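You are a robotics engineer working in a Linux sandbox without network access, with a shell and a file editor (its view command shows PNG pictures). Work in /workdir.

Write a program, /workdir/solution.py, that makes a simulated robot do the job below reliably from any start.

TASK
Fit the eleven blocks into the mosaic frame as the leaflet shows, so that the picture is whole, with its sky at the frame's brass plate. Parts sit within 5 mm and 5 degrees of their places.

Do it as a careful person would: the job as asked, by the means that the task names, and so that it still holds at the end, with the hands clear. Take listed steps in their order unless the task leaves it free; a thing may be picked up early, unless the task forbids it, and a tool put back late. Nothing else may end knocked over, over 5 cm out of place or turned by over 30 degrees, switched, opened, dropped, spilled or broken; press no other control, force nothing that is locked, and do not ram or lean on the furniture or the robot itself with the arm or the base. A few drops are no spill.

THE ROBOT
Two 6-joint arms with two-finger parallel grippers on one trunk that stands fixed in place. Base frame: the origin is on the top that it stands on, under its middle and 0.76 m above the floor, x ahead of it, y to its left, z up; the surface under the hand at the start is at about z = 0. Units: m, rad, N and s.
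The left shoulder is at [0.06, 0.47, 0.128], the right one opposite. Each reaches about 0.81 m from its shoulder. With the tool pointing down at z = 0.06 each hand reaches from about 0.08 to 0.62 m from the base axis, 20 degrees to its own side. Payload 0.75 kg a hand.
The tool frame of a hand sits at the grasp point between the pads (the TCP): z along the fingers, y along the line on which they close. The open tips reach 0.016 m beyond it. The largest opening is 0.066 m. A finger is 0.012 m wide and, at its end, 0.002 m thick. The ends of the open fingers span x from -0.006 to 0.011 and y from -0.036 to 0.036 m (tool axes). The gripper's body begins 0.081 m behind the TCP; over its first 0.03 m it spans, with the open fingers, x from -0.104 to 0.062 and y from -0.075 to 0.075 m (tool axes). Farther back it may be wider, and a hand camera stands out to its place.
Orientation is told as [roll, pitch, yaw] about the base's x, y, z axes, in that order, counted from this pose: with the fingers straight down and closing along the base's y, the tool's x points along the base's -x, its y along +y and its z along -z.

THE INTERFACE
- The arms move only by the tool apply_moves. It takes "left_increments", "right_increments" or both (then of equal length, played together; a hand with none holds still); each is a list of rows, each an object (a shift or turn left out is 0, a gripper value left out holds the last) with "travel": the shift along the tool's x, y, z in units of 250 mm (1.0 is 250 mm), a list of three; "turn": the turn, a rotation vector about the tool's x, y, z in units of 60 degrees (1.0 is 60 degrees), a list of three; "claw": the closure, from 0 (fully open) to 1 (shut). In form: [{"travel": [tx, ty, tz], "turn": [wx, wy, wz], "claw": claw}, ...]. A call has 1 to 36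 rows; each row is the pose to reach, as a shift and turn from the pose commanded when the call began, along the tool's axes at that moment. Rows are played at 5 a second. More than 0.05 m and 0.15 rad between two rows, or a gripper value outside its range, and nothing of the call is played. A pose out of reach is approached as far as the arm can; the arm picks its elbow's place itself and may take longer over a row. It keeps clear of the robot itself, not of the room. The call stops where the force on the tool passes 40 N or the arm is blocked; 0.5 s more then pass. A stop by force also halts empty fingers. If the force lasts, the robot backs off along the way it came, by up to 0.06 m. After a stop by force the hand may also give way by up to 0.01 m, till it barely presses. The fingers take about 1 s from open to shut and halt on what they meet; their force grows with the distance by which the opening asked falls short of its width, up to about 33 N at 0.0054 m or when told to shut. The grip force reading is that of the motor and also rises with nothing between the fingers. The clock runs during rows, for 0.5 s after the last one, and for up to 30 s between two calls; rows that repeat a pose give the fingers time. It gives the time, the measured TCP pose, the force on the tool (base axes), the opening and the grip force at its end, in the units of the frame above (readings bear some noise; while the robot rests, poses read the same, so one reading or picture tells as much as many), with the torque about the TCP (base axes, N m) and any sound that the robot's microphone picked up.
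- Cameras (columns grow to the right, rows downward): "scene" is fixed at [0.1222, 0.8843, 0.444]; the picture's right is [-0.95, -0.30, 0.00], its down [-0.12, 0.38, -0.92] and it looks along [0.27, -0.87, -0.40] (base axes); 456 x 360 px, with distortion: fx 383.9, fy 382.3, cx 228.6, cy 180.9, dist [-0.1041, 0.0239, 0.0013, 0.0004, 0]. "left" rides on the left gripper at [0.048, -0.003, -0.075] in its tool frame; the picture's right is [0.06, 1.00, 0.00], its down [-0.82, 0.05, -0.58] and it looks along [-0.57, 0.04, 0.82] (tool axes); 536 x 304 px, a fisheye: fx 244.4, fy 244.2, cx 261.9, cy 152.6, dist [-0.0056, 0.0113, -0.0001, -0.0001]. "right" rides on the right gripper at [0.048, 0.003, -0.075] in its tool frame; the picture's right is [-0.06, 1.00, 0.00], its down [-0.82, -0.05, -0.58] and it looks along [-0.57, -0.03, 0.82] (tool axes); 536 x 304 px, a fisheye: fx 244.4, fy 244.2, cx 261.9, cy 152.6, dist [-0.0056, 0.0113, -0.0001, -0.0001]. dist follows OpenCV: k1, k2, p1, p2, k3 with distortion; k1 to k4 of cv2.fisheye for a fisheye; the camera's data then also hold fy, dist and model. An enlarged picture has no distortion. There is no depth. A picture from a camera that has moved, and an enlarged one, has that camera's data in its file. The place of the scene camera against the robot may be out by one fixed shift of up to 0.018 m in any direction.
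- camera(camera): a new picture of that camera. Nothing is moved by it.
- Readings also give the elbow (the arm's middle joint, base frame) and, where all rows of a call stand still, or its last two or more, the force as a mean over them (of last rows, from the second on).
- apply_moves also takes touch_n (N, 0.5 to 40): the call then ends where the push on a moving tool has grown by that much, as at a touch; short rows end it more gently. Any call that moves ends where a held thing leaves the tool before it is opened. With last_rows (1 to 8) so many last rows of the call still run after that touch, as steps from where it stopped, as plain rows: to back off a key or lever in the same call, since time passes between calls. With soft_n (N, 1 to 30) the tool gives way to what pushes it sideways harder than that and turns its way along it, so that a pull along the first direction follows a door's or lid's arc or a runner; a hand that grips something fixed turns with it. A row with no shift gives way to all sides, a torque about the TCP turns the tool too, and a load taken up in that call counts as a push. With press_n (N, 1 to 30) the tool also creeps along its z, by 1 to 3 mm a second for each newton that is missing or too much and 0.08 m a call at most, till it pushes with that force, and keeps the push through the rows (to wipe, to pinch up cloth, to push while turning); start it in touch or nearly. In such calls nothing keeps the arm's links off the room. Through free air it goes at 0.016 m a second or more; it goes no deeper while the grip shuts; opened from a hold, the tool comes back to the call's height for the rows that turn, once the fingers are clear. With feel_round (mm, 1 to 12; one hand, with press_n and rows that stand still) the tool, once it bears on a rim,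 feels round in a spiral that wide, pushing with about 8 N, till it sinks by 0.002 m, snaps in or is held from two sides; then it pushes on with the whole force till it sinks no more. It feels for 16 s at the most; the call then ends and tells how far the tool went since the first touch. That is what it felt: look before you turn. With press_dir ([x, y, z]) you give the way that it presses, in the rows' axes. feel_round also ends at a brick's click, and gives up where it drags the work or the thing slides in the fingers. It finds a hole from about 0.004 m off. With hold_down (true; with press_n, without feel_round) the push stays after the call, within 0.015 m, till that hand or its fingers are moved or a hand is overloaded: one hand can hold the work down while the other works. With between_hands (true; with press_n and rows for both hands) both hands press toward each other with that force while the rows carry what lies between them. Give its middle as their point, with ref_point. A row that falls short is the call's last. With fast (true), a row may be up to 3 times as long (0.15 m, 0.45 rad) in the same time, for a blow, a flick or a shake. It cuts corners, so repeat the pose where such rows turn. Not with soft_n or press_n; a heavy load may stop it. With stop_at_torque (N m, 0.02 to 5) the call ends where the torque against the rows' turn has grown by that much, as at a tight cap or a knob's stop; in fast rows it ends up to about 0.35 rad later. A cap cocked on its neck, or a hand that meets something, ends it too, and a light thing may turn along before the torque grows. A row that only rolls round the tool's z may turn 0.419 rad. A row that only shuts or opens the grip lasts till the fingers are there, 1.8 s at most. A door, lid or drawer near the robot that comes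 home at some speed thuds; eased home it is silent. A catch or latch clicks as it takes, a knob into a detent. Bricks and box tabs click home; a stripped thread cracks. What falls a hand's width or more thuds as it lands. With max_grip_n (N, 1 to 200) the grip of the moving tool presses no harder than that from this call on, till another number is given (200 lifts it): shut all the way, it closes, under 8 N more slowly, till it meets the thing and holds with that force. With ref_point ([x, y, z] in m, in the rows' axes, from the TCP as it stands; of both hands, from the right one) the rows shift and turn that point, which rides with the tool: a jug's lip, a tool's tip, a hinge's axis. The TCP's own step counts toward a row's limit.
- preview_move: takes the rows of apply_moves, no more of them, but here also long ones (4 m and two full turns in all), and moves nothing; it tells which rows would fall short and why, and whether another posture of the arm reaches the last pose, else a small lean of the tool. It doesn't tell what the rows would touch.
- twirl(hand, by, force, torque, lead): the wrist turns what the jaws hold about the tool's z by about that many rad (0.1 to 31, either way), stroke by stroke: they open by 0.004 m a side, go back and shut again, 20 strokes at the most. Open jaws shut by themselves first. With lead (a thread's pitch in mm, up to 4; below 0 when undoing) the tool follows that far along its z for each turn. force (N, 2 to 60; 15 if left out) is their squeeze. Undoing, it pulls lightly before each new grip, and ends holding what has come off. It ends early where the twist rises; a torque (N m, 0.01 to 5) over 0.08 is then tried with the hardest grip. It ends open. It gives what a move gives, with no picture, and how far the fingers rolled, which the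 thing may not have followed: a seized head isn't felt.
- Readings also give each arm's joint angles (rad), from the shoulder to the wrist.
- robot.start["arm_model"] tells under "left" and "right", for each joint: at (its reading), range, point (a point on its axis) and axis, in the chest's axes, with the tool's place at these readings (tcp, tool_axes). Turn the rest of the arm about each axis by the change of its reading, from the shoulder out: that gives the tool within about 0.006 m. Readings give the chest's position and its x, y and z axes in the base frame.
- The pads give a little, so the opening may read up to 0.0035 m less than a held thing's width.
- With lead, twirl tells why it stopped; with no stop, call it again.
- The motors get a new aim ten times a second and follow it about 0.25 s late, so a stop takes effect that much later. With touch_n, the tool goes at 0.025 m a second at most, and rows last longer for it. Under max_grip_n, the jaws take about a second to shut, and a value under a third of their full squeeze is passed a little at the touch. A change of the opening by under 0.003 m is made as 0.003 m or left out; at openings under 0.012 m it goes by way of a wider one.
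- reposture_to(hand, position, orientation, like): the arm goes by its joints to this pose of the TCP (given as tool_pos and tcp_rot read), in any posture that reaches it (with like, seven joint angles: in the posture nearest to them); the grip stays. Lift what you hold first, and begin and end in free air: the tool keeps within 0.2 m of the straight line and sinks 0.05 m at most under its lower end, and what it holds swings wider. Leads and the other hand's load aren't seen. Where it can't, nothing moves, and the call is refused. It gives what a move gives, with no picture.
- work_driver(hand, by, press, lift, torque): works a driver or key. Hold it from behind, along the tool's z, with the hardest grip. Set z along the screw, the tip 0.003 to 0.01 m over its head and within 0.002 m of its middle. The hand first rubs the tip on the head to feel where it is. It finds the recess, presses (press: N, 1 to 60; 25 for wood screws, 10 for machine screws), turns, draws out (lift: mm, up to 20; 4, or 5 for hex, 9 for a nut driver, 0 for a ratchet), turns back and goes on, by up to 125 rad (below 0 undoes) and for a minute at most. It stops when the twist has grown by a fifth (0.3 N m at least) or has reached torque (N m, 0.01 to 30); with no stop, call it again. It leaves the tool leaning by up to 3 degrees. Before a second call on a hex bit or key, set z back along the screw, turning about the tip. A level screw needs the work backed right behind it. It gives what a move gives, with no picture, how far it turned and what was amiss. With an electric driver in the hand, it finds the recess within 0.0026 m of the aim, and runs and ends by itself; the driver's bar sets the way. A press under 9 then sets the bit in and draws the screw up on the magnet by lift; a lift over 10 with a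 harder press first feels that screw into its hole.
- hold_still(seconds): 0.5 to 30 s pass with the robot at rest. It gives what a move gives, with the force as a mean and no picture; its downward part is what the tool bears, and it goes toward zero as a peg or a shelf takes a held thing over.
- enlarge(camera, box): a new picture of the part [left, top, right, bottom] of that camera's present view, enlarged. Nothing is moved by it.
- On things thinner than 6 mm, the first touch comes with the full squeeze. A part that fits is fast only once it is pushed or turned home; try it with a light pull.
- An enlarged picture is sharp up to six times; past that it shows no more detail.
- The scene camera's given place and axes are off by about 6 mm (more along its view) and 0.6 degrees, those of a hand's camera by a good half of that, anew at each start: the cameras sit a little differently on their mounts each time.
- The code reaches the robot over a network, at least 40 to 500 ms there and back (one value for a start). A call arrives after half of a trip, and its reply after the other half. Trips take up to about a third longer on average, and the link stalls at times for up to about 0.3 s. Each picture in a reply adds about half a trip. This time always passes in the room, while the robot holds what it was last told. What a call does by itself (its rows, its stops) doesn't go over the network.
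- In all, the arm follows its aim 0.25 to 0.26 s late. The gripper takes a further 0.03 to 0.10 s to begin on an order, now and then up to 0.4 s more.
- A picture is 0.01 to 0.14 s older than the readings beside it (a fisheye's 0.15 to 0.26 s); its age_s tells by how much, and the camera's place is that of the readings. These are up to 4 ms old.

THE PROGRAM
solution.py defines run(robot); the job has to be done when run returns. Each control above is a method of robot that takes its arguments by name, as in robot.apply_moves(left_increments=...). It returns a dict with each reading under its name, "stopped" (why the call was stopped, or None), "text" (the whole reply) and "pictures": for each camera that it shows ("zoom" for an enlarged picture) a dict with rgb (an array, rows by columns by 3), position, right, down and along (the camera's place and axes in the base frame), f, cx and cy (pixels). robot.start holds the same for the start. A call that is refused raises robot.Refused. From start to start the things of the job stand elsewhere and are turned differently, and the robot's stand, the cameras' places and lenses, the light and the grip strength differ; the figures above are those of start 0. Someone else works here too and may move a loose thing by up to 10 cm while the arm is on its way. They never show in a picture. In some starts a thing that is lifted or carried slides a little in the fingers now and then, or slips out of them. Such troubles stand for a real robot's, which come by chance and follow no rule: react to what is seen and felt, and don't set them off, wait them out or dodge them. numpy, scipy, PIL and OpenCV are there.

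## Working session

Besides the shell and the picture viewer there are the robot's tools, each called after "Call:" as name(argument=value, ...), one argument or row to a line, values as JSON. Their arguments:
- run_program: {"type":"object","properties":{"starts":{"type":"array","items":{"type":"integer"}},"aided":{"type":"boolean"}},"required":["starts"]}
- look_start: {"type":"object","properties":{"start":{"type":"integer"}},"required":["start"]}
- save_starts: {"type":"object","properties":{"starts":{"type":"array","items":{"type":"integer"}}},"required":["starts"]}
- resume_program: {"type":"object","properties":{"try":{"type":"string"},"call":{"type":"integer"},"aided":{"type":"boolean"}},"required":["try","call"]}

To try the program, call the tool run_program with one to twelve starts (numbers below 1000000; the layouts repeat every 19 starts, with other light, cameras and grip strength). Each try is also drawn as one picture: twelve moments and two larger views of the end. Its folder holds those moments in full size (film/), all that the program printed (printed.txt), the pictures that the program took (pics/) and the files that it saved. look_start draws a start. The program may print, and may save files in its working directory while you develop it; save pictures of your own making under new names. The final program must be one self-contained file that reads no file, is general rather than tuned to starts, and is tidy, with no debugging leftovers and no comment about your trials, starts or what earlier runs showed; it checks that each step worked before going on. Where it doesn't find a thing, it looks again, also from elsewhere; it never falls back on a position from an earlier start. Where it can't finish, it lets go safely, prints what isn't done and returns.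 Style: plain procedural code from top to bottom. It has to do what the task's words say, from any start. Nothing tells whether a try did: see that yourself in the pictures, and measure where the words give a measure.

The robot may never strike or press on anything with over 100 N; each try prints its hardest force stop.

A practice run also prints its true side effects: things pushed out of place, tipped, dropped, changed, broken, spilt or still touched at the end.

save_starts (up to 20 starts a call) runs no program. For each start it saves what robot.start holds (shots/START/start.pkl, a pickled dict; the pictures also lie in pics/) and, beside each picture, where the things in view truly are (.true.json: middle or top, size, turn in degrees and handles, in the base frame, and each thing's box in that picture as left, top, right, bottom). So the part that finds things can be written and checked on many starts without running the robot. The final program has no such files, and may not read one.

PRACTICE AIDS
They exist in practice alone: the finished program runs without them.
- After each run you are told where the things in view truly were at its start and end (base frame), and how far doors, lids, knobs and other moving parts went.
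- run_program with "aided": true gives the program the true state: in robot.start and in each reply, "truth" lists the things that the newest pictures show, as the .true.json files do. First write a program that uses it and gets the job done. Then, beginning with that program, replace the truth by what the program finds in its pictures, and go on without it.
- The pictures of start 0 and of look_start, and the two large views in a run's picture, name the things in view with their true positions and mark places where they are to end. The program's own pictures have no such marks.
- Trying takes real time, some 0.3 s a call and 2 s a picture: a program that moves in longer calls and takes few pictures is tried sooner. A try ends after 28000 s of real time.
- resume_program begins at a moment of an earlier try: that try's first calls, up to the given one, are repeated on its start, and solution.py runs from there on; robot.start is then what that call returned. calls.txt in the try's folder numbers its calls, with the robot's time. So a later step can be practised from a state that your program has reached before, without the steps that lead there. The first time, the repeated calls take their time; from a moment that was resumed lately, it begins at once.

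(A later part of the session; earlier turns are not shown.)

```bash
cd /workdir && cat src/d_arm.py
```

```text
# ---------------------------------------------------------------- the arms

DOWN = np.diag([-1.0, 1.0, -1.0])
TIP = np.array([3.7, 0, 16.4]) * MM
WIDEST = 0.066
# The joints are waist, shoulder, elbow, forearm, wrist and roll; all at 0, the arm points straight up.
AXES = (2, 1, 1, 2, 1, 2)
LOWEST = np.array([-1.31, -1.0, 0.42, -1.9, 0.3, -2.99])
HIGHEST = np.array([1.31, 1.35, 2.7, 1.9, 2.15, 2.99])
SCATTER = np.array([0.0015, 0.0025, 0.005, 0.0015, 0.0022, 0.0015])  # of a joint's small steps
JOINT_SETS = np.array(list(np.ndindex(2, 2, 2, 2, 2, 2)))


class Setback(Exception):
    """A step did not work out."""


def read_tool(reply, name):
    return pose(reply[name + "_tool_pos"], Rotation.from_euler("xyz", reply[name + "_tcp_rot"]).as_matrix() @ DOWN)


def read_camera(picture):
    axes = np.array([picture["right"], picture["down"], picture["along"]]).T
    return pose(picture["position"], Rotation.from_matrix(axes).as_matrix())


def new_arm(start, name, side):
    model, tool = start["arm_model"][name], read_tool(start, name)
    shoulder, elbow, wrist = np.array(model["point"])[[1, 3, 5]]
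    upper, fore, hand = np.linalg.norm([elbow - shoulder, wrist - elbow, model["tcp"] - wrist], axis=1)
    mount = inv(tool) @ read_camera(start["pictures"][name])
    arm = SimpleNamespace(name=name, side=side, shoulder=shoulder + start["chest position"], upper=upper, fore=fore,
                          hand=hand, told_mount=mount, mount=mount, offsets=np.zeros(6), fix=np.zeros(6),
                          width=start[name + "_width"], way=np.zeros(6), stuck=np.zeros(6), held=None, hold=None,
                          astray=False)
    arm.joints = arm.command = inverse(arm, tool)
    return arm


def links(arm, joints):
    """The frames of the six joints and of the tool in the base's axes."""
    frames, frame = [], pose(arm.shoulder)
    for angle, axis, length in zip(joints, AXES, (0, arm.upper, 0, arm.fore, 0, arm.hand)):
        frames.append(frame @ pose(turn=angle * np.eye(3)[axis]))
        frame = frames[-1] @ pose([0, 0, length])
    return frames + [frame]


def jacobian_of(arm, joints):
    *frames, tool = links(arm, joints)
    axes = np.array([frame[:3, axis] for frame, axis in zip(frames, AXES)])
    return np.c_[np.cross(axes, [tool[:3, 3] - frame[:3, 3] for frame in frames]), axes].T


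def inverse(arm, tool):
    """The joint angles for a tool pose in the base's axes; out of reach, the elbow is straight."""
    x, y, z = tool[:3, 3] - arm.hand * tool[:3, 2] - arm.shoulder
    bend = (x * x + y * y + z * z - arm.upper ** 2 - arm.fore ** 2) / (2 * arm.upper * arm.fore)
    waist, elbow = np.arctan2(y, x), np.arccos(np.clip(bend, -1, 1))
    shoulder = np.arctan2(np.hypot(x, y), z) - np.arctan2(arm.fore * np.sin(elbow), arm.upper + arm.fore * np.cos(elbow))
    rest = rot([0, -shoulder - elbow, 0]) @ rot([0, 0, -waist]) @ tool[:3, :3]
    return np.array([waist, shoulder, elbow, np.arctan2(rest[1, 2], rest[0, 2]),
                     np.arccos(np.clip(rest[2, 2], -1, 1)), np.arctan2(rest[2, 1], -rest[2, 0])])


def wrapped(angle):
    return (angle + np.pi) % (2 * np.pi) - np.pi


def tool_of(job, arm, joints=None):
    """Where the tool truly is in the room at these joint readings, or now."""
    joints = arm.joints if joints is None else joints
    return nudged(inv(job.room) @ links(arm, joints + arm.offsets)[-1], arm.fix)


def posture(job, arm, tool):
    """The joint readings at which the tool truly has this pose in the room, or None if they are out of bounds."""
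    joints = wrapped(inverse(arm, job.room @ nudged(tool, -arm.fix)) - arm.offsets)
    within = (joints > np.minimum(LOWEST, arm.joints - 0.015)) & (joints < np.maximum(HIGHEST, arm.joints + 0.015))
    return joints if within.all() else None


def margins(joints):
    return np.minimum(joints - LOWEST, HIGHEST - joints)


def parked(arm):
    """The posture in which the hand waits, high up on its own side."""
    return inverse(arm, pose([0.29, 0.39 * arm.side, 0.22], DOWN))


def learn(job, arm, tool, doubt=np.zeros((6, 6))):
    """Take a tool pose that was seen in the room into the Kalman filter of the room's place and the joints' offsets."""
    seen, joints = job.room @ tool, arm.joints + arm.offsets
    slope = np.zeros((6, 18))
    slope[:, :6] = -np.eye(6)
    slope[:3, 3:6] = -np.cross(np.eye(3), seen[:3, 3] - job.room[:3, 3]).T
    first = 6 + 6 * job.arms.index(arm)
    slope[:, first:first + 6] = jacobian_of(arm, joints)
    job.doubt[:6, :6] += np.diag([0.0001, 0.0001, 0, 0, 0, 0.0003]) ** 2  # the board may slide
    noise = doubt + np.diag([0.0012] * 3 + [0.006] * 3) ** 2
    gain = job.doubt @ slope.T @ np.linalg.inv(slope @ job.doubt @ slope.T + noise)
    steps = (gain @ gap(links(arm, joints)[-1], seen)).reshape(3, 6)
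    job.doubt = job.doubt - gain @ slope @ job.doubt
    job.room = nudged(job.room, steps[0])
    for each, step in zip(job.arms, steps[1:]):
        each.offsets, each.fix = each.offsets + step, np.zeros(6)
    arm.fix = gap(tool_of(job, arm), tool)


def lag(arm, joints, way):
    """How far weight and friction leave each joint from its command when it last turned the given way."""
    radius = arm.upper * np.sin(joints[1]) + arm.fore * np.sin(joints[1] + joints[2])
    return (np.array([0, 0.037 * radius, 0.008, 0, 0, 0])
            - way * np.array([0.0027, 0.028 * radius, 0.007, 0.0027, 0.003, 0.0025]))


def note(job, reply):
    for arm in job.arms:
        arm.joints, arm.width = inverse(arm, read_tool(reply, arm.name)), reply[arm.name + "_width"]
    job.reply = reply  #D


def play(job, arm, commands, opening=None):
    """Send joint commands as rows, adding rows where they lie too far apart."""
    dense = [arm.command]
    for command in commands:
        step = np.abs(gap(links(arm, dense[-1])[-1], links(arm, command)[-1]))
        count = int(max(np.linalg.norm(step[:3]) / 0.047, np.linalg.norm(step[3:]) / 0.143)) + 1
        dense += list(np.linspace(dense[-1], command, count + 1)[1:])
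    claw = {} if opening is None else {"claw": float(np.clip(1 - opening / WIDEST, 0, 1))}
    for first in range(1, len(dense), 20):
        back = inv(links(arm, arm.command)[-1])
        rows = [back @ links(arm, command)[-1] for command in dense[first:first + 20]]
        rows = [dict(claw, travel=(row[:3, 3] / 0.25).tolist(), turn=(rotvec(row) * 3 / np.pi).tolist()) for row in rows]
        reply = job.robot.apply_moves(**{arm.name + "_increments": rows})
        note(job, reply)
        arm.command = dense[first:first + 20][-1]
        job.log.append(dict(tag="move", t=reply["t"], hand=arm.name, command=arm.command, joints=arm.joints, way=arm.way, tool=tool_of(job, arm), force=reply[arm.name + "_wrist_force"], width=arm.width, stopped=reply["stopped"], text=reply["text"] if reply["stopped"] or "sound" in reply["text"] or "hear" in reply["text"] else "")); job.calls += 1  #D
        if reply["stopped"] or "out of reach" in reply["text"]:
            arm.way, arm.astray = np.zeros(6), True
            arm.command = arm.joints - (0 if reply["stopped"] else lag(arm, arm.joints, arm.way))
            raise Setback("the %s arm was stopped: %s" % (arm.name, reply["stopped"] or "out of reach"))


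def follow(job, arm, postures, opening=None, rest=2):
    """Go through joint readings, commanding each beyond the joints' friction."""
    commands, last, arm.stuck = [], arm.joints, np.zeros(6)
    for joints in postures:
        arm.way = np.where(np.abs(joints - last) > 0.0005, np.sign(joints - last), arm.way)
        commands.append(joints - lag(arm, joints, arm.way))
        last = joints
    play(job, arm, commands + commands[-1:] * rest, opening)


def inch(job, arm, tool, point, leeway):
    """One small step toward a pose, exact to about leeway for a point on the tool; tells whether one was of use.

    Every joint that turns adds its scatter, so only those turn that do more good
    than that. The others are commanded to the middle of their friction, where they stick.
    """
    leeway = np.array([leeway, leeway, 0.0013, 0.018, 0.018, leeway / 0.05])
    before, now = arm.joints, job.room @ tool_of(job, arm)
    error = gap(now @ pose(point), job.room @ tool @ pose(point)) / leeway
    slope = jacobian_of(arm, before + arm.offsets)
    slope[:3] += np.cross(slope[3:].T, now[:3, :3] @ point).T
    slopes = slope / leeway[:, None] * JOINT_SETS[:, None]
    steps = np.linalg.pinv(slopes) @ error * JOINT_SETS
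    left = ((error - (slopes @ steps[..., None])[..., 0]) ** 2).sum(1)
    step = steps[np.argmin(left + ((slopes ** 2).sum(1) * (SCATTER ** 2 / 2 + (0.06 * steps) ** 2)).sum(1))]
    say(job, "      inch", mm(error * leeway), "step", mm(step), mm(arm.stuck * (arm.stuck * step > 0)))  #D
    if step.any():
        arm.way = np.where(step, np.sign(step), np.sign(arm.way) * [0, 0.5, 0, 0, 0, 0])
        more = arm.stuck * (arm.stuck * step > 0)
        play(job, arm, [before + step + more - lag(arm, before, arm.way)] * 2)
        arm.stuck = np.clip(more + 0.002 * np.sign(step), -0.005, 0.005) * (step * (arm.joints - before) < step ** 2 / 4)
    return step.any()


def raised(arm, tool, height):
    """The pose from which the shoulder alone lowers the tool by this height onto the given one."""
    step = jacobian_of(arm, arm.joints)[:, 1]
    return nudged(tool, step * height / step[2])


def miss(job, arm, tool, point):
    """How far a point on the tool is from its place at this pose: sideways, counting yaw too, and upward."""
    height = carry(tool_of(job, arm), point)[2] - carry(tool, point)[2]
    off = gap(raised(arm, tool, height) @ pose(point), tool_of(job, arm) @ pose(point))
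    return np.linalg.norm(off[[0, 1, 5]] * [1, 1, 0.04]), height


def settle(job, arm, tool, point, leeway, steps=4):
    for _ in range(steps):
        sideways, height = miss(job, arm, tool, point)
        if (sideways < leeway and abs(height) < 0.0015) or not inch(job, arm, tool, point, leeway / 1.4):
            break


def sink(job, arm, tool, point, leeway, depth):
    """Go down through a pose to this depth below it in gentle steps, lining up first; tells whether it got there."""
    stalls = 0
    for _ in range(12):
        height = miss(job, arm, tool, point)[1]
        if height < 0.0012 - depth or stalls == 2:
            break
        if height > -0.0015 and not stalls:
            settle(job, arm, raised(arm, tool, height), point, leeway, 3)
            height = miss(job, arm, tool, point)[1]
        inch(job, arm, raised(arm, tool, min(max(height - 0.0045, -depth), height - 0.003)), point, 0.0008)
        stalls = stalls + 1 if miss(job, arm, tool, point)[1] > height - 0.0012 else 0
    return miss(job, arm, tool, point)[1] < 0.002 - depth


def set_fingers(job, arm, opening):
    play(job, arm, [arm.command] * 2, opening)


def reposture(job, arm, joints):
    """Go to a posture by the robot's own way, which also sets the command exactly."""
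    tool = links(arm, joints)[-1]
    angles = Rotation.from_matrix(tool[:3, :3] @ DOWN).as_euler("xyz")
    note(job, job.robot.reposture_to(hand=arm.name, position=tool[:3, 3].tolist(), orientation=angles.tolist()))
    arm.command, arm.astray = joints, False
    job.calls += 1  #D


# ---------------------------------------------------------------- keeping clear

# Boxes as x, y and z ranges in millimetres: the workplace in the room's axes, the robot in the base's.
FURNITURE = ((146, 450, -450, -70, 0, 260),  # drying box
             (102, 150, -345, -327, 65, 190),  # its handle
             (125, 150, -425, -385, 60, 100),  # its knob
             (90, 250, -612, -450, 0, 60),  # its cord
             (40, 250, -612, -565, 0, 200),  # its plug
             (-900, 900, -900, -612, 0, 900),  # wall
             (132, 300, -30, 390, 0, 50), (150, 300, -30, 390, 0, 130), (179, 300, -30, 390, 0, 290),  # leaflet
             (38, 102, 418, 482, 0, 60),  # cup
             (25, 260, 482, 620, 0, 60))  # bowl
GROUND = ((-900, 900, -900, 900, -100, 0), (-120, 120, -400, 400, -100, 9))
ROBOT = ((-100, 60, -60, 60, 0, 800), (-40, 145, 385, 555, 0, 30), (-40, 145, -555, -385, 0, 30),
         (-10, 125, 405, 535, 0, 160), (-10, 125, -535, -405, 0, 160))
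# In the mosaic's axes: floor, rims and the plate's knob.
FRAME = ((-125, 125, -111, 111, 0, 21), (-112.5, -98.5, -98.5, 98.5, 0, 31), (98.5, 112.5, -98.5, 98.5, 0, 31),
         (-112.5, 112.5, -98.5, -84.5, 0, 31), (-112.5, 112.5, 84.5, 98.5, 0, 31), (-5, 5, 87, 97, 0, 36))
# In the tool's axes: rail, bracket, camera and motor.
BODY = ((-26, 26, -76, 76, -105, -72), (-113, -25, -23, 23, -145, -100), (26, 63, -13, 13, -95, -65),
        (-35, 40, -42, 42, -215, -105))


def boxes(ranges, frame=np.eye(4)):
    """Solids, one to a row: the pose that leads into the box's own axes, and its half sizes."""
    ranges = np.reshape(ranges, (-1, 3, 2)) * MM
    return np.array([np.r_[inv(frame @ pose(r.mean(1)))[:3].ravel(), (r[:, 1] - r[:, 0]) / 2] for r in ranges])


def block_boxes(key, place):
    half = (CELL / 2 - INSET) / MM
    return boxes([(x - half, x + half, y - half, y + half, -THICK / MM, 0) for x, y in CELLS[key] / MM], place)


def shell(ranges, step):
    """Points on a box's surface."""
    ranges = np.reshape(ranges, (3, 2))
    axes = [np.linspace(low, high, int((high - low) / step) + 2) for low, high in ranges]
    points = np.stack(np.meshgrid(*axes), -1).reshape(-1, 3)
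    return points[(points[..., None] == ranges).any((1, 2))] * MM


def finger_points(opening):
    depths = (-70, -50, -30, -15, -4, 3, 8, 12, 16.4)
    profile = [np.interp(depths, (-50, -30, 16.4), sizes) for sizes in
               ((-24, -18, -1.3), (27, 19, 8.7), (4, 3, 0), (28, 22, 2))]
    points = np.array([(x, y, z) for z, x0, x1, y0, y1 in zip(depths, *profile)
                       for x in (x0, (x0 + x1) / 2, x1) for y in (y0, y1)]) * MM + [0, opening / 2, 0]
    return np.vstack([points, points * [1, -1, 1]])


def block_points(key):
    points = np.vstack([outline(key), walk(outline(key), 0.009)[0], CELLS[key]])
    return np.vstack([at_height(points, 0), at_height(points, -THICK)])


BODY_POINTS = np.vstack([shell(ranges, 18) for ranges in BODY])


def distances(points, solids):
    """Each point's distance from the nearest solid; below 0 inside it."""
    frames = solids[:, :12].reshape(-1, 3, 4)
    beyond = np.abs(frames[:, :, :3] @ points.T + frames[:, :, 3:]) - solids[:, 12:, None]
    return (np.linalg.norm(np.maximum(beyond, 0), axis=1) + np.minimum(beyond.max(1), 0)).min(0)


def distance(points, solids):
    return distances(points, solids).min(initial=1)


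def scenery(job, blocks):
    """The solids to keep well away from, and the low ones that the fingers work among."""
    return SimpleNamespace(
        tall=np.vstack([boxes(FURNITURE), boxes(ROBOT, inv(job.room))]),
        low=np.vstack([boxes(GROUND), boxes(FRAME, job.mosaic)] + [block_boxes(*item) for item in blocks.items()]))


def room_for(job, arm, scene, joints, extra):
    """How much room is to spare at a posture: for the arm and hand, and for the extra points on the tool."""
    frames = [inv(job.room) @ frame for frame in links(arm, joints + arm.offsets)]
    limbs = np.vstack([carry(frames[1], [[-0.05, 0, 0.22], [-0.06, 0, 0.29]]),
                       carry(frames[2], at_height(np.zeros((7, 2)), np.linspace(0, arm.fore, 7)))])
    tool = tool_of(job, arm, joints)
    body, extra = carry(tool, BODY_POINTS), carry(tool, extra)
    return (min(distance(limbs, scene.tall) - 0.05, distance(body, scene.tall) - 0.008,
                distance(body[body[:, 2] < 0.1], scene.low) - 0.008),
            min(distance(extra, scene.tall) - 0.002, distance(extra[extra[:, 2] < 0.1], scene.low)))


def line(job, arm, tools, step=0.035):
    """Postures along straight lines through tool poses, swinging about the vertical the way the roll joint can."""
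    ends = [posture(job, arm, tool) for tool in tools]
    if any(end is None for end in ends):
        return None
    postures = ends[:1]
    for start, end, change in zip(tools, tools[1:], np.diff(ends, axis=0)):
        swing = change[0] - change[5] + wrapped(yaw_of(end @ inv(start)) - change[0] + change[5])
        rest = gap(nudged(start, np.array([0, 0, 0, 0, 0, swing])), end)
        count = int(max(np.linalg.norm(rest[:3]) / step, (abs(swing) + np.linalg.norm(rest[3:])) / 0.125)) + 1
        for part in np.arange(1, count + 1) / count:
            turn = rot([0, 0, (part - 1) * swing]) @ rot(part * rest[3:]) @ rot([0, 0, swing]) @ start[:3, :3]
            postures.append(posture(job, arm, pose(start[:3, 3] + part * rest[:3], turn)))
            if postures[-1] is None or np.abs(postures[-1] - postures[-2]).max() > 0.5:
                return None
    return postures[1:]


def route(job, arm, scene, start, goal, extra):
    """Postures along the shortest of some simple ways that is clear, or None."""
    def via(tool, height, drawn_in, upright):
        x, y, z = carry(tool, [0, 0, -max(height - tool[2, 3], 0) / max(-tool[2, 2], 0.5)])
        turn = rot([0, 0, yaw_of(tool @ pose(turn=DOWN))]) @ DOWN if upright else tool[:3, :3]
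        return pose([-0.06, np.clip(y, -0.27, 0.3), z] if drawn_in else [x, y, z], turn)

    def clear(postures):
        return postures and all((room_for(job, arm, scene, joints, extra) >= needed).all() for joints in postures)

    ends = [posture(job, arm, tool) for tool in (start, goal)]
    if ends[0] is None or ends[1] is None:
        return None
    needed = np.minimum(np.min([room_for(job, arm, scene, joints, extra) for joints in ends], 0) - 0.002, 0.012)
    ways = [[start, goal]]
    for height in (0.09, 0.115, 0.16):
        for first, second, upright in np.ndindex(2, 2, 2):
            leaving = [via(start, height, *how) for how in ((0, 0), (first, 0), (first, upright))]
            arriving = [via(goal, height, *how) for how in ((second, upright), (second, 0), (0, 0))]
            ways.append([start, *leaving, *arriving, goal])
    for way in ways:
        way = [way[0]] + [tool for last, tool in zip(way, way[1:]) if np.abs(tool - last).max() > 1e-6]
        postures = line(job, arm, way if len(way) > 1 else way * 2)
        if clear(postures):
            return postures
    postures = [joints for a, b in ((ends[0], parked(arm)), (parked(arm), ends[1]))
                for joints in np.linspace(a, b, int(np.abs(b - a).max() / 0.06) + 2)[1:]]
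    return postures if clear(postures) else None


def load_of(key, hold, opening):
    """Points on the fingers and on the block between them, in the tool's axes."""
    fingers = finger_points(opening)
    return fingers if key is None else np.vstack([fingers, carry(hold, block_points(key))])


def go(job, arm, goal, opening=None):
    """Take the tool to a pose along a clear way."""
    load = load_of(arm.held, arm.hold, max(arm.width, opening or 0))
    postures = route(job, arm, scenery(job, job.blocks), tool_of(job, arm), goal, load)
    if postures is None:
        raise Setback("no clear way for the %s arm" % arm.name)
    follow(job, arm, postures, opening, 3)


def straight(job, arm, goal, step=0.012, opening=None, rest=2):
    postures = line(job, arm, [tool_of(job, arm), goal], step)
    if postures is None:
        raise Setback("out of the %s arm's reach" % arm.name)
    follow(job, arm, postures, opening, rest)


def back_off(job, arm):
    """Lift the hand clear of what it works among, and put its command right after a stop."""
    tool, scene = tool_of(job, arm), scenery(job, {})
    if tool[2, 3] < 0.08:
        goals = [shifted(tool, shift) for shift in ([0, 0, 0.03], -0.03 * tool[:3, 2], [-0.02, 0, 0.025])]
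        postures = [posture(job, arm, goal) for goal in goals]
        rooms = [-1 if joints is None else min(room_for(job, arm, scene, joints, TIP[None])[0], 0) for joints in postures]
        if max(rooms) > -1:
            follow(job, arm, np.linspace(arm.joints, postures[np.argmax(rooms)], 4)[1:])
        else:
            follow(job, arm, [arm.joints - [0, 0.06, 0, 0, 0, 0]])
    if arm.astray:
        reposture(job, arm, arm.command)
```

```bash
cd /workdir && cat src/c_vision.py src/b_models.py; ls runs/029_start5; ls runs/029_start5/film
```

```text
# ---------------------------------------------------------------- finding things in a picture

FREE = np.array([0.02, 0.02, 0.02, 0.3, 0.3, 0.3])
FIXED = np.full(6, 1e-6)


def new_view(picture, camera):
    image = picture["rgb"].astype(np.float32)
    return SimpleNamespace(image=image, blurred={0: image}, f=picture["f"], camera=camera,
                           centre=np.array([picture["cx"], picture["cy"]]),
                           hidden=np.zeros(image.shape[:2], np.uint8))


def project(view, seen):
    """Pixels of points given in the camera's axes."""
    return seen[..., :2] / np.maximum(seen[..., 2:], 0.005) * view.f + view.centre


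def hide_fingers(view, mount, width):
    for hull in finger_hulls(width):
        cv2.fillPoly(view.hidden, [cv2.convexHull(np.int32(project(view, carry(inv(mount), hull))))], 1)
    view.hidden = cv2.dilate(view.hidden, np.ones((7, 7), np.uint8))


def in_sight(view, pixels):
    height, width = view.hidden.shape
    u, v = np.clip(pixels[..., 0], 0, width - 1).astype(int), np.clip(pixels[..., 1], 0, height - 1).astype(int)
    return (u > 3) & (v > 3) & (u < width - 4) & (v < height - 4) & (view.hidden[v, u] == 0)


def behind(eye, points, key, place):
    """Which of the points the block hides from the eye."""
    eye, points = carry(inv(place), eye), carry(inv(place), points)
    hidden = np.zeros(len(points), bool)
    for z in (0, -0.008, -0.016):
        spots = eye[:2] + (points[:, :2] - eye[:2]) * ((z - eye[2]) / (points[:, 2:] - eye[2] - 1e-9))
        inside = (np.abs(spots[:, None] - CELLS[key]).max(2) < CELL / 2 + 0.5 * MM).any(1)
        hidden |= inside & (points[:, 2] < z - 0.003)
    return hidden


def match_edges(view, camera, place, model, reach, others):
    """Look across each visible edge of the model, up to reach pixels, for its step of colour."""
    relative = inv(camera) @ place
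    span = max(2.0, reach / 3)
    model = model[::int(np.clip(reach / 3, 1, 3))]
    points, ways = model[:, :3], model[:, 3:6]
    seen, sight = carry(relative, points), inv(relative)[:3, 3] - points
    facing = (sight[:, 0] * ways[:, 1] - sight[:, 1] * ways[:, 0]) / (sight[:, 2] + 1e-9)
    pixels = project(view, seen)
    along = project(view, carry(relative, points + 1e-4 * ways)) - pixels
    along /= np.linalg.norm(along, axis=1, keepdims=True) + 1e-12
    grain = np.maximum(span * seen[:, 2] / view.f, 1e-5)
    due = (facing > model[:, 10]) & (facing <= model[:, 11]) & (grain > model[:, 12]) & (grain <= model[:, 13])
    use = np.nonzero(due & (seen[:, 2] > 0.02) & in_sight(view, pixels))[0]
    for key, other in others.items():
        use = use[~behind(camera[:3, 3], carry(place, points[use]), key, other)]
    found = SimpleNamespace(points=points[use], group=model[use, 9], share=len(use) / max(due.sum(), 1),
                            across=along[use, ::-1] * [-1, 1], target=pixels[use], good=np.zeros(len(use), bool))
    if len(use):
        blur = int(reach / 7)
        if blur not in view.blurred:
            view.blurred[blur] = cv2.GaussianBlur(view.image, (0, 0), blur)
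        count = int(np.ceil(4 * reach / span))
        offsets = np.arange(-count - 3, count + 4) * span / 4
        line = found.target[:, None] + found.across[:, None] * offsets[:, None]
        profile = sum(cv2.remap(view.blurred[blur], np.float32(line + k * along[use, None]), None, cv2.INTER_LINEAR,
                                borderMode=cv2.BORDER_REPLICATE) for k in (-0.8, 0.8)) / 2
        change = (profile[:, 4:] - profile[:, :-4]) / ((profile[:, 4:] + profile[:, :-4]) / 2 + 40)
        wanted = (change * model[use, None, 6:9]).sum(2)
        merit = (wanted - 0.5 * np.sqrt(np.maximum((change ** 2).sum(2) - wanted ** 2, 0)))[:, 1:-1]
        merit[(wanted[:, 1:-1] < wanted[:, 2:]) | (wanted[:, 1:-1] < wanted[:, :-2])] = 0
        offsets, rows = offsets[3:-3], np.arange(len(use))
        best = np.argmax(merit * (1 - 0.5 * (offsets / reach) ** 2), 1)
        before, peak, after = (wanted[rows, best + k] for k in range(3))
        between = np.clip((after - before) / np.maximum(2 * peak - before - after, 1e-6), -1, 1)
        found.target = found.target + found.across * (offsets[best] + between * span / 8)[:, None]
        found.good = merit[rows, best] > 0.04
    return found


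def misfit(view, camera, place, found):
    """Each edge point's distance from its match in pixels, and its gradient by the point's place."""
    seen = carry(inv(camera) @ place, found.points)
    error = ((found.target - project(view, seen)) * found.across).sum(1)
    slope = np.c_[found.across, -(found.across * seen[:, :2]).sum(1) / seen[:, 2]] * view.f / seen[:, 2:]
    return error, slope @ camera[:3, :3].T


def fit(view, places, slacks, reaches, camera_slack=FIXED, models=EDGES, covers={}):
    """Move the things and the camera, each within its slack, till the edges lie on the picture's.

    Gives the camera with its doubt, the places, for each thing its support (the part of
    its visible edges that was found) and share (the part that is visible), and the agreement of all.
    """
    keys, camera, places, start = list(places), view.camera, dict(places), dict(places)
    stiffness = np.concatenate([camera_slack] + [slacks[key] for key in keys]) ** -2.0
    for reach in reaches:
        blocks = dict(covers, **{key: places[key] for key in keys if key in NAMES})
        matches = {key: match_edges(view, camera, places[key], models[key], reach,
                                    {k: blocks[k] for k in blocks if k != key}) for key in keys}
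        for scale in (reach / 2, reach / 3, reach / 4):
            normal = np.diag(stiffness)
            pull = stiffness * np.concatenate([gap(camera, view.camera)] + [gap(places[k], start[k]) for k in keys])
            for i, key in enumerate(keys):
                found = matches[key]
                error, slope = misfit(view, camera, places[key], found)
                points = carry(places[key], found.points)
                jacobian = np.c_[-slope, -np.cross(points - camera[:3, 3], slope),
                                 slope, np.cross(points - places[key][:3, 3], slope)]
                weight = found.good * np.array([1, 0.6, 0.3, 0.6])[found.group.astype(int)]
                weight = weight / (1 + (error / scale) ** 2) ** 2 / (reach / 2) ** 2
                index = np.r_[0:6, 6 * i + 6:6 * i + 12]
                normal[np.ix_(index, index)] += jacobian.T @ (jacobian * weight[:, None])
                pull[index] += jacobian.T @ (error * weight)
            steps = np.linalg.solve(normal, pull).reshape(-1, 6)
            camera = nudged(camera, steps[0])
            places = {key: nudged(places[key], step) for key, step in zip(keys, steps[1:])}
    result = SimpleNamespace(camera=camera, places=places, support={}, share={}, doubt=np.linalg.inv(normal)[:6, :6])
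    hits = []
    for key, found in matches.items():
        hit = found.good & (np.abs(misfit(view, camera, places[key], found)[0]) < max(0.8, reaches[-1] / 4))
        result.support[key] = [hit[found.group == g].sum() / (np.sum(found.group == g) + 4) for g in range(4)]
        result.share[key] = found.share
        hits += list(hit[found.group <= BORDER])
    result.agreement = sum(hits) / (len(hits) + 20)
    return result


def colour_features(image):
    """Logarithms of colour ratios and, counting less, of brightness."""
    mix = np.float32([[1, -1, 0], [0.5, 0.5, -1], [0.2, 0.2, 0.2]])
    return np.log(np.float32(image) + 30) @ mix.T


def edge_features(features):
    """The direction of the edges, without regard to which side is the brighter."""
    gx, gy = cv2.Sobel(features, -1, 1, 0) / 8, cv2.Sobel(features, -1, 0, 1) / 8
    xx, yy, xy = (gx * gx).sum(2), (gy * gy).sum(2), (gx * gy).sum(2)
    return np.dstack([xx - yy, 2 * xy]) / (xx + yy + 0.03 ** 2)[..., None]


def top_view(view, middle, size, grain):
    """The picture as seen from straight above on the level of middle, and where it is known."""
    axis = np.arange(-size, size, grain / 2) + grain / 4
    grid = np.dstack([*np.meshgrid(axis + middle[0], axis + middle[1]), np.full((len(axis),) * 2, middle[2])])
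    pixels = project(view, carry(inv(view.camera), grid))
    image = cv2.remap(cv2.GaussianBlur(view.image, (0, 0), 0.8), np.float32(pixels), None, cv2.INTER_LINEAR,
                      borderMode=cv2.BORDER_REPLICATE)
    known = in_sight(view, pixels)
    if known.any():
        image[~known] = np.median(image[known], 0)
    image = cv2.resize(image, (len(axis) // 2,) * 2, interpolation=cv2.INTER_AREA)
    return colour_features(cv2.GaussianBlur(image, (0, 0), 0.7)), known[::2, ::2][:len(image), :len(image)]


def template(key, yaw, grain):
    """A turned thing from above: its colours, its mask and its outline."""
    half = np.linalg.norm(EDGES[key][:, :2], axis=1).max() // grain + 2
    axis = (np.arange(3 * (2 * half + 1)) - 3 * half - 1) * grain / 3
    points = np.dstack(np.meshgrid(axis, axis)) @ rot([0, 0, yaw])[:2, :2]
    if key == "frame":
        beyond = (np.abs(points) - [98.5 * MM, 84.5 * MM]).max(2)
        inside, image = beyond < 14 * MM, np.float32(np.where(beyond[..., None] < 0, FLOOR, RIM))
    else:
        inside = (np.abs(points[:, :, None] - CELLS[key]).max(3) <= CELL / 2).any(2)
        image = printed(PICTURE, points + home(key)[:2, 3])
    image, inside = (cv2.GaussianBlur(np.float32(a), (0, 0), 2.2)[1::3, 1::3] for a in (image, inside))
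    return colour_features(image), np.float32(inside > 0.8), edge_features(np.dstack([inside, inside]) * 0.25)


def guesses(view, key, middle, size, count):
    """The likeliest level places of a thing within a square round middle."""
    grain = (5 if key == "frame" else 2.5) * MM
    features, known = top_view(view, middle, size, grain)
    lines = edge_features(features)
    yaws = np.arange(36) * np.pi / 18
    scores = []
    for yaw in yaws:
        colours, mask, rim = template(key, yaw, grain)
        def spread(image, kernel):
            return cv2.filter2D(image, -1, kernel, borderType=cv2.BORDER_REPLICATE)
        mask /= mask.sum()
        mean = (colours * mask[..., None]).sum((0, 1))
        colours = colours - mean
        means = spread(features, mask)
        variance = np.maximum(spread((features ** 2).sum(2), mask) - (means ** 2).sum(2), 0)
        own = ((colours ** 2).sum(2) * mask).sum()
        shared = sum(spread(features[..., c], colours[..., c] * mask) for c in range(3))
        outlined = sum(spread(lines[..., c], rim[..., c]) for c in range(2)) / np.linalg.norm(rim, axis=2).sum()
        scores.append(shared / np.sqrt(own * (variance + 0.15 * own)) + 0.7 * outlined
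                      - 0.6 * np.linalg.norm(means - mean, axis=2))
    scores = np.where(known, scores, -9)
    places = []
    for _ in range(count):
        turn, row, column = np.unravel_index(np.argmax(scores), scores.shape)
        places.append(pose(middle + np.r_[(np.array([column, row]) + 0.5) * grain - size, 0], [0, 0, yaws[turn]]))
        scores[np.arange(turn - 2, turn + 3) % 36, max(row - 3, 0):row + 4, max(column - 3, 0):column + 4] = -9
    return places


def likeness(view, camera, key, place, covers):
    """How well the colours on the block's top agree with its part of the picture, up to 1."""
    spots = (CELLS[key][:, None] + np.mgrid[-12:13:2, -12:13:2].reshape(2, -1).T * MM).reshape(-1, 2)
    points = carry(place, at_height(spots, 0))
    pixels = project(view, carry(inv(camera), points))
    use = in_sight(view, pixels)
    for other in covers:
        use &= ~behind(camera[:3, 3], points, other, covers[other])
    if use.sum() < 50:
        return 0
    seen = colour_features(cv2.remap(view.image, np.float32(pixels[None, use]), None, cv2.INTER_LINEAR)[0])
    known = colour_features(printed(PICTURE, spots[use] + home(key)[:2, 3]))
    cast = np.linalg.norm(seen.mean(0) - known.mean(0))
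    seen, known = seen - seen.mean(0), known - known.mean(0)
    return (seen * known).sum() / np.sqrt((seen ** 2).sum() * (known ** 2).sum() + 1e-6) - max(cast - 0.3, 0)


def block_score(view, result, key, covers):
    """How sure a fitted block is, up to 1; other things reach about 0.55."""
    support = result.support[key]
    alike = likeness(view, result.camera, key, result.places[key], covers)
    return (0.45 * support[PRINT] + 0.25 * support[BORDER] + 0.3 * alike) * min(1, 0.5 + result.share[key])


def track_block(view, key, place, slack=FREE, reach=0.007, covers={}):
    """Fit a block from a place that may be off by about reach; gives its place and a score up to 1."""
    pixels = reach * view.f / max(carry(inv(view.camera), place[:3, 3])[2], 0.05)
    reaches = np.r_[np.geomspace(max(pixels, 4), 3, 5), 2.5]
    result = fit(view, {key: place}, {key: slack}, reaches, covers=covers)
    place = result.places[key]
    return place, block_score(view, result, key, covers)


def find_block(view, key, middle, size, count=6):
    """The block's best place round middle, with its support."""
    best = (pose(middle), 0)
    starts = guesses(view, key, middle, size, count)
    leans = [(0, 0, 0)] + [(0.35 * np.cos(a), 0.35 * np.sin(a), 0) for a in np.arange(4) * np.pi / 2]
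    for lean in leans:
        for start in starts:
            place, support = track_block(view, key, start @ pose(turn=lean))
            if support > best[1] and 0.005 < place[2, 3] < 0.08 and tilt_of(place) < 0.9:
                best = (place, support)
            if best[1] > 0.75:
                return best
    return best


def find_frame(view, middle, size):
    """The frame's place with its brass plate to the north, or None."""
    results = [fit(view, {"frame": shifted(start, [0, 0, lift - middle[2]])}, {"frame": FREE * [1, 1, 1, 0.3, 0.3, 1]},
                   [24, 16, 12, 8, 6, 4, 3, 2.5])
               for start in guesses(view, "frame", middle, size, 4) for lift in (0, -0.015, 0.015)]
    place = max(results, key=lambda r: r.support["frame"][BORDER] * r.share["frame"]).places["frame"]
    either = [fit(view, {"frame": place @ pose(turn=[0, 0, yaw])}, {"frame": FREE}, [3, 2.5]) for yaw in (0, np.pi)]
    wrong, right = sorted(either, key=lambda r: r.support["frame"][PLATE])
    support = right.support["frame"]
    if support[BORDER] > 0.6 and right.share["frame"] > 0.5 and support[PLATE] > wrong.support["frame"][PLATE] + 0.1:
        return right.places["frame"]
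    return None


def find_mount(view, mount, width):
    """The camera's true place on the hand, from where it sees the fingers, or None."""
    for shift in sorted(np.mgrid[-1:2, -1:2, -1:2].reshape(3, -1).T * 0.006, key=np.linalg.norm):
        bare = SimpleNamespace(**dict(vars(view), camera=mount @ pose(shift), hidden=0 * view.hidden))
        result = fit(bare, {"fingers": np.eye(4)}, {"fingers": FIXED}, [24, 16, 10, 6, 4, 3, 3],
                     np.array([0.005] * 3 + [0.004] * 3), {"fingers": finger_edges(width)})
        if result.support["fingers"][BORDER] > 0.85:
            return result.camera
    return None
# ---------------------------------------------------------------- what things look like

WOOD, SIDE, CLOTH = (205, 165, 110), (110, 82, 48), (150, 172, 160)
FLOOR, RIM, WALL, BRASS = (195, 155, 100), (105, 68, 50), (70, 42, 22), (160, 120, 30)
PRINT, BORDER, FOOT, PLATE = range(4)
RASTER = 6  # pixels per millimetre


def disc(x, y, radius):
    angles = np.linspace(0, 2 * np.pi, 72, endpoint=False)
    return np.c_[x + radius * np.cos(angles), y + radius * np.sin(angles)]


def strip(x0, y0, x1, y1, half, pointed=False):
    """A bar between two points, or a leaf if it is pointed."""
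    t = np.linspace(0, 1, 21)[:, None]
    way = np.array([x1 - x0, y1 - y0])
    side = half * np.array([way[1], -way[0]]) / np.hypot(*way)
    if pointed:
        side = side * np.sin(np.pi * (0.0001 + 0.9998 * t) ** 0.84)
    spine = [x0, y0] + t * way
    return np.vstack([spine + side, (spine - side)[::-1]])


def hill(level, swell, crest, period):
    x = np.linspace(0, 196, 99)
    return np.vstack([np.c_[x, level - swell * np.cos(2 * np.pi * (x - crest) / period)], [[196, 168], [0, 168]]])


def flower(x, y, spread, petal, eye, count, colour, eye_colour):
    petals = [(disc(x + spread * np.sin(a), y - spread * np.cos(a), petal), colour)
              for a in np.arange(count) * 2 * np.pi / count]
    return petals + [(disc(x, y, spread), colour), (disc(x, y, eye), eye_colour)]


def picture_shapes():
    """The leaflet's picture as coloured polygons, in millimetres from its top left corner."""
    yellow, orange, white, pink, dark = (240, 205, 50), (230, 145, 25), (238, 235, 225), (225, 110, 160), (35, 90, 42)
    shapes = [(hill(117.6, 0, 0, 1), (180, 205, 228)), (hill(120.96, 5.87, 97.9, 151.1), (140, 180, 85)),
              (hill(144.43, 4.21, 27.7, 108.6), (75, 145, 65))]
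    shapes += [(strip(29.38, 38.57, 29.38 + 31.72 * np.cos(a), 38.57 + 31.72 * np.sin(a), 3.09, True), yellow)
               for a in np.arange(12) * np.pi / 6] + [(disc(29.38, 38.57, 14.74), orange)]
    branch = (84.3, 17.45, 121.41, 26.86, 160.55, 28.54, 196, 16.94)
    shapes += [(strip(*branch[i:i + 4], 1.2), (105, 70, 40)) for i in (0, 2, 4)]
    shapes += [(strip(*leaf, 5.57, True), (45, 120, 50)) for leaf in (
        (86.02, 17.69, 60.91, 15.43), (107.71, 23.61, 89.69, 41.5), (123.63, 26.87, 114.58, 2.74),
        (156.84, 28.45, 143.97, 6.48), (176.41, 23.65, 182.94, 48.14))]
    for i, (x, y) in enumerate((
            (151.81, 50.21), (160.43, 39.39), (142.22, 43.35), (164.59, 52.47), (170.02, 69.84), (145.03, 68.22),
            (136.58, 59.26), (154.8, 62.22), (131.1, 71.28), (158.67, 73.42), (146.29, 81.18))):
        shapes += [(disc(x, y, 6.5), (140, 25, 45) if i in (0, 1, 10) else (205, 30, 35)),
                   (disc(x - 2.13, y - 2.17, 1.47), (240, 160, 145))]
    shapes += [(strip(70.54, 92, 74.53, 126.18, 1.5), dark), (strip(74.53, 126.18, 68.59, 168, 1.5), dark),
               (strip(71.37, 151.04, 37.51, 131.56, 8.6, True), dark),
               (strip(72.7, 142.71, 108.11, 126.34, 8.6, True), dark)]
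    shapes += flower(70.56, 89.03, 18.26, 11.76, 8.94, 5, (45, 70, 165), yellow)
    shapes += flower(19.62, 117.73, 7.36, 4.73, 3.64, 5, pink, white)
    shapes += flower(174.45, 127.71, 7.36, 4.73, 3.64, 5, pink, white)
    shapes += flower(133.19, 141.11, 8.52, 5.58, 4.14, 6, white, orange)
    return shapes + [(rectangle(*band), (150, 35, 45)) for band in (
        (-5, 5.75, -5, 175), (190.4, 200, -5, 175), (-5, 200, -5, 5.75), (-5, 200, 162.35, 175))]


def paint(shapes):
    v = np.arange(168 * RASTER) / RASTER
    sky = np.stack([np.interp(v, [0, 60, 118], c) for c in ((110, 180, 220), (160, 200, 222), (210, 220, 210))], -1)
    image = np.repeat(sky[:, None], 196 * RASTER, 1).astype(np.uint8)
    for polygon, colour in shapes:
        cv2.fillPoly(image, [np.int32(polygon * RASTER * 16)], colour, cv2.LINE_8, 4)
    return image.astype(np.float32)


def printed(image, points):
    """The picture's colour at points in the mosaic's axes."""
    u, v = points[..., 0] / MM + 98, 84 - points[..., 1] / MM
    return image[np.clip(v * RASTER + 0.5, 0, image.shape[0] - 1).astype(int),
                 np.clip(u * RASTER + 0.5, 0, image.shape[1] - 1).astype(int)]


def edges(points, ways, left, right, group, facing=(-99, 99), grain=(0, 1)):
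    """Edge points, one to a row, with the step of colour from their left to their right.

    An edge counts only while the wall on its right faces the camera by the given
    slopes, and while the search compares colours the given distances apart.
    """
    left, right = np.asarray(left, float), np.asarray(right, float)
    step = (right - left) / ((right + left) / 2 + 40)
    step = step / (np.linalg.norm(step, axis=-1, keepdims=True) + 1e-9)
    columns = (points, ways, step, [group], facing, grain)
    return np.hstack([np.broadcast_to(c, (len(points), np.shape(c)[-1])) for c in columns])


def ring(polygon, z, step, *args, **kwargs):
    points, ways = walk(polygon, step)
    return edges(at_height(points, z), at_height(ways, 0), *args, **kwargs)


def block_edges(image, shapes):
    """For each block, the edges of its print, of its top's border and of its foot."""
    points, ways = (np.vstack(part) for part in zip(*(walk(polygon, 1.0) for polygon, _ in shapes)))
    points, ways = (points - [98, 84]) * [MM, -MM], ways * [1, -1]
    right = ways[:, ::-1] * [MM, -MM]
    inner, outer = printed(image, points - 0.35 * right), printed(image, points + 0.35 * right)
    clean = np.abs(inner - outer).sum(1) > 60
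    for along in (-0.5 * MM, 0, 0.5 * MM):
        clean &= np.abs(printed(image, points - right + along * ways) - inner).sum(1) < 15
        clean &= np.abs(printed(image, points + right + along * ways) - outer).sum(1) < 15
    models = {}
    for key in NAMES:
        middle, body = home(key)[:2, 3], np.float32(outline(key, 2 * MM) / MM)
        own = [i for i in np.nonzero(clean)[0]
               if cv2.pointPolygonTest(body, tuple((points[i] - middle) / MM), False) > 0]
        parts = [edges(at_height(points[own] - middle, 0), at_height(ways[own], 0), inner[own], outer[own], PRINT)]
        fine = 0.9 * MM
        for inset, beyond, facing, grain in ((1.07, WOOD, (-99, 99), (0, fine)), (0.8, SIDE, (0.1, 99), (fine, 1)),
                                             (0.7, CLOTH, (-99, 0.1), (fine, 1))):
            border, border_ways = walk(outline(key, inset * MM), MM)
            within = printed(image, border + middle + border_ways[:, ::-1] * [-MM, MM])
            parts.append(edges(at_height(border, 0), at_height(border_ways, 0), within, beyond, BORDER, facing, grain))
        models[key] = np.vstack(parts + [ring(outline(key), -THICK, 2 * MM, SIDE, CLOTH, FOOT, (0.15, 99))])
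    return models


def frame_edges():
    """The frame's edges in the mosaic's axes."""
    def box(x, y):
        return rectangle(-x, x, -y, y) * MM
    outside, step = (170, 165, 130), 2 * MM
    parts = [ring(box(112.5, 98.4), RIM_Z, step, RIM, outside, BORDER, (-99, -0.02)),
             ring(box(112.5, 98.5), RIM_Z, step, RIM, WALL, BORDER, (0.1, 99), (0, 2 * MM)),
             ring(box(98.3, 84.5), RIM_Z, step, FLOOR, RIM, BORDER, (0.03, 99)),
             ring(box(98.75, 84.75), RIM_Z, step, WALL, RIM, BORDER, (-99, -0.1), (0, 2 * MM)),
             ring(box(98.1, 84.05), RIM_Z - 9 * MM, step, FLOOR, WALL, FOOT, (-99, -0.1)),
             ring(box(112.5, 98.4), RIM_Z - 17 * MM, step, WALL, outside, FOOT, (0.1, 99), (2 * MM, 1))]
    return np.vstack(parts + [ring(rectangle(x, x + 40.9, 87.8, 96) * MM, RIM_Z + 0.5 * MM, step, BRASS, RIM, PLATE)
                              for x in (-50, 9.1)])


def finger_edges(width):
    """The fingers' outline in the tool's axes."""
    parts = []
    for side in (1, -1):
        for start, end in (((7.6, -0.1, 16.4), (-0.3, -0.1, 16.5)), ((-2, 0.1, 14.5), (-10.25, 2.4, -8.5)),
                           ((13.64, 12.84, -8.6), (8.84, 2.28, 15.4))):
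            points = (np.linspace(start, end, 24) * MM + [0, width / 2, 0]) * [1, side, 1]
            way = (points[-1] - points[0]) * side
            parts.append(edges(points, way / np.linalg.norm(way), (40, 40, 40), (170, 150, 120), BORDER))
    return np.vstack(parts)


def finger_hulls(width):
    """Points round each finger in the tool's axes."""
    levels = ((16.5, (-1.3, 8.7), (0, 2)), (-30, (-18, 19), (3, 22)), (-50, (-24, 27), (4, 28)), (-68, (-26, 20), (6, 40)))
    corners = np.array([(x, y, z) for z, xs, ys in levels for x in xs for y in ys]) * MM
    return [(corners + [0, width / 2, 0]) * [1, side, 1] for side in (1, -1)]


SHAPES = picture_shapes()
PICTURE = paint(SHAPES)
EDGES = dict(block_edges(PICTURE, SHAPES), frame=frame_edges())
CELLS = {key: cells(key) for key in NAMES}


calls.txt
film
film.png
log.pkl
pics
printed.txt
say.txt
solution.py
00_0s.png
01_53s.png
02_134s.png
03_274s.png
04_425s.png
05_664s.png
06_921s.png
07_1138s.png
08_1408s.png
09_1937s.png
10_2390s.png
11_2880s.png
```

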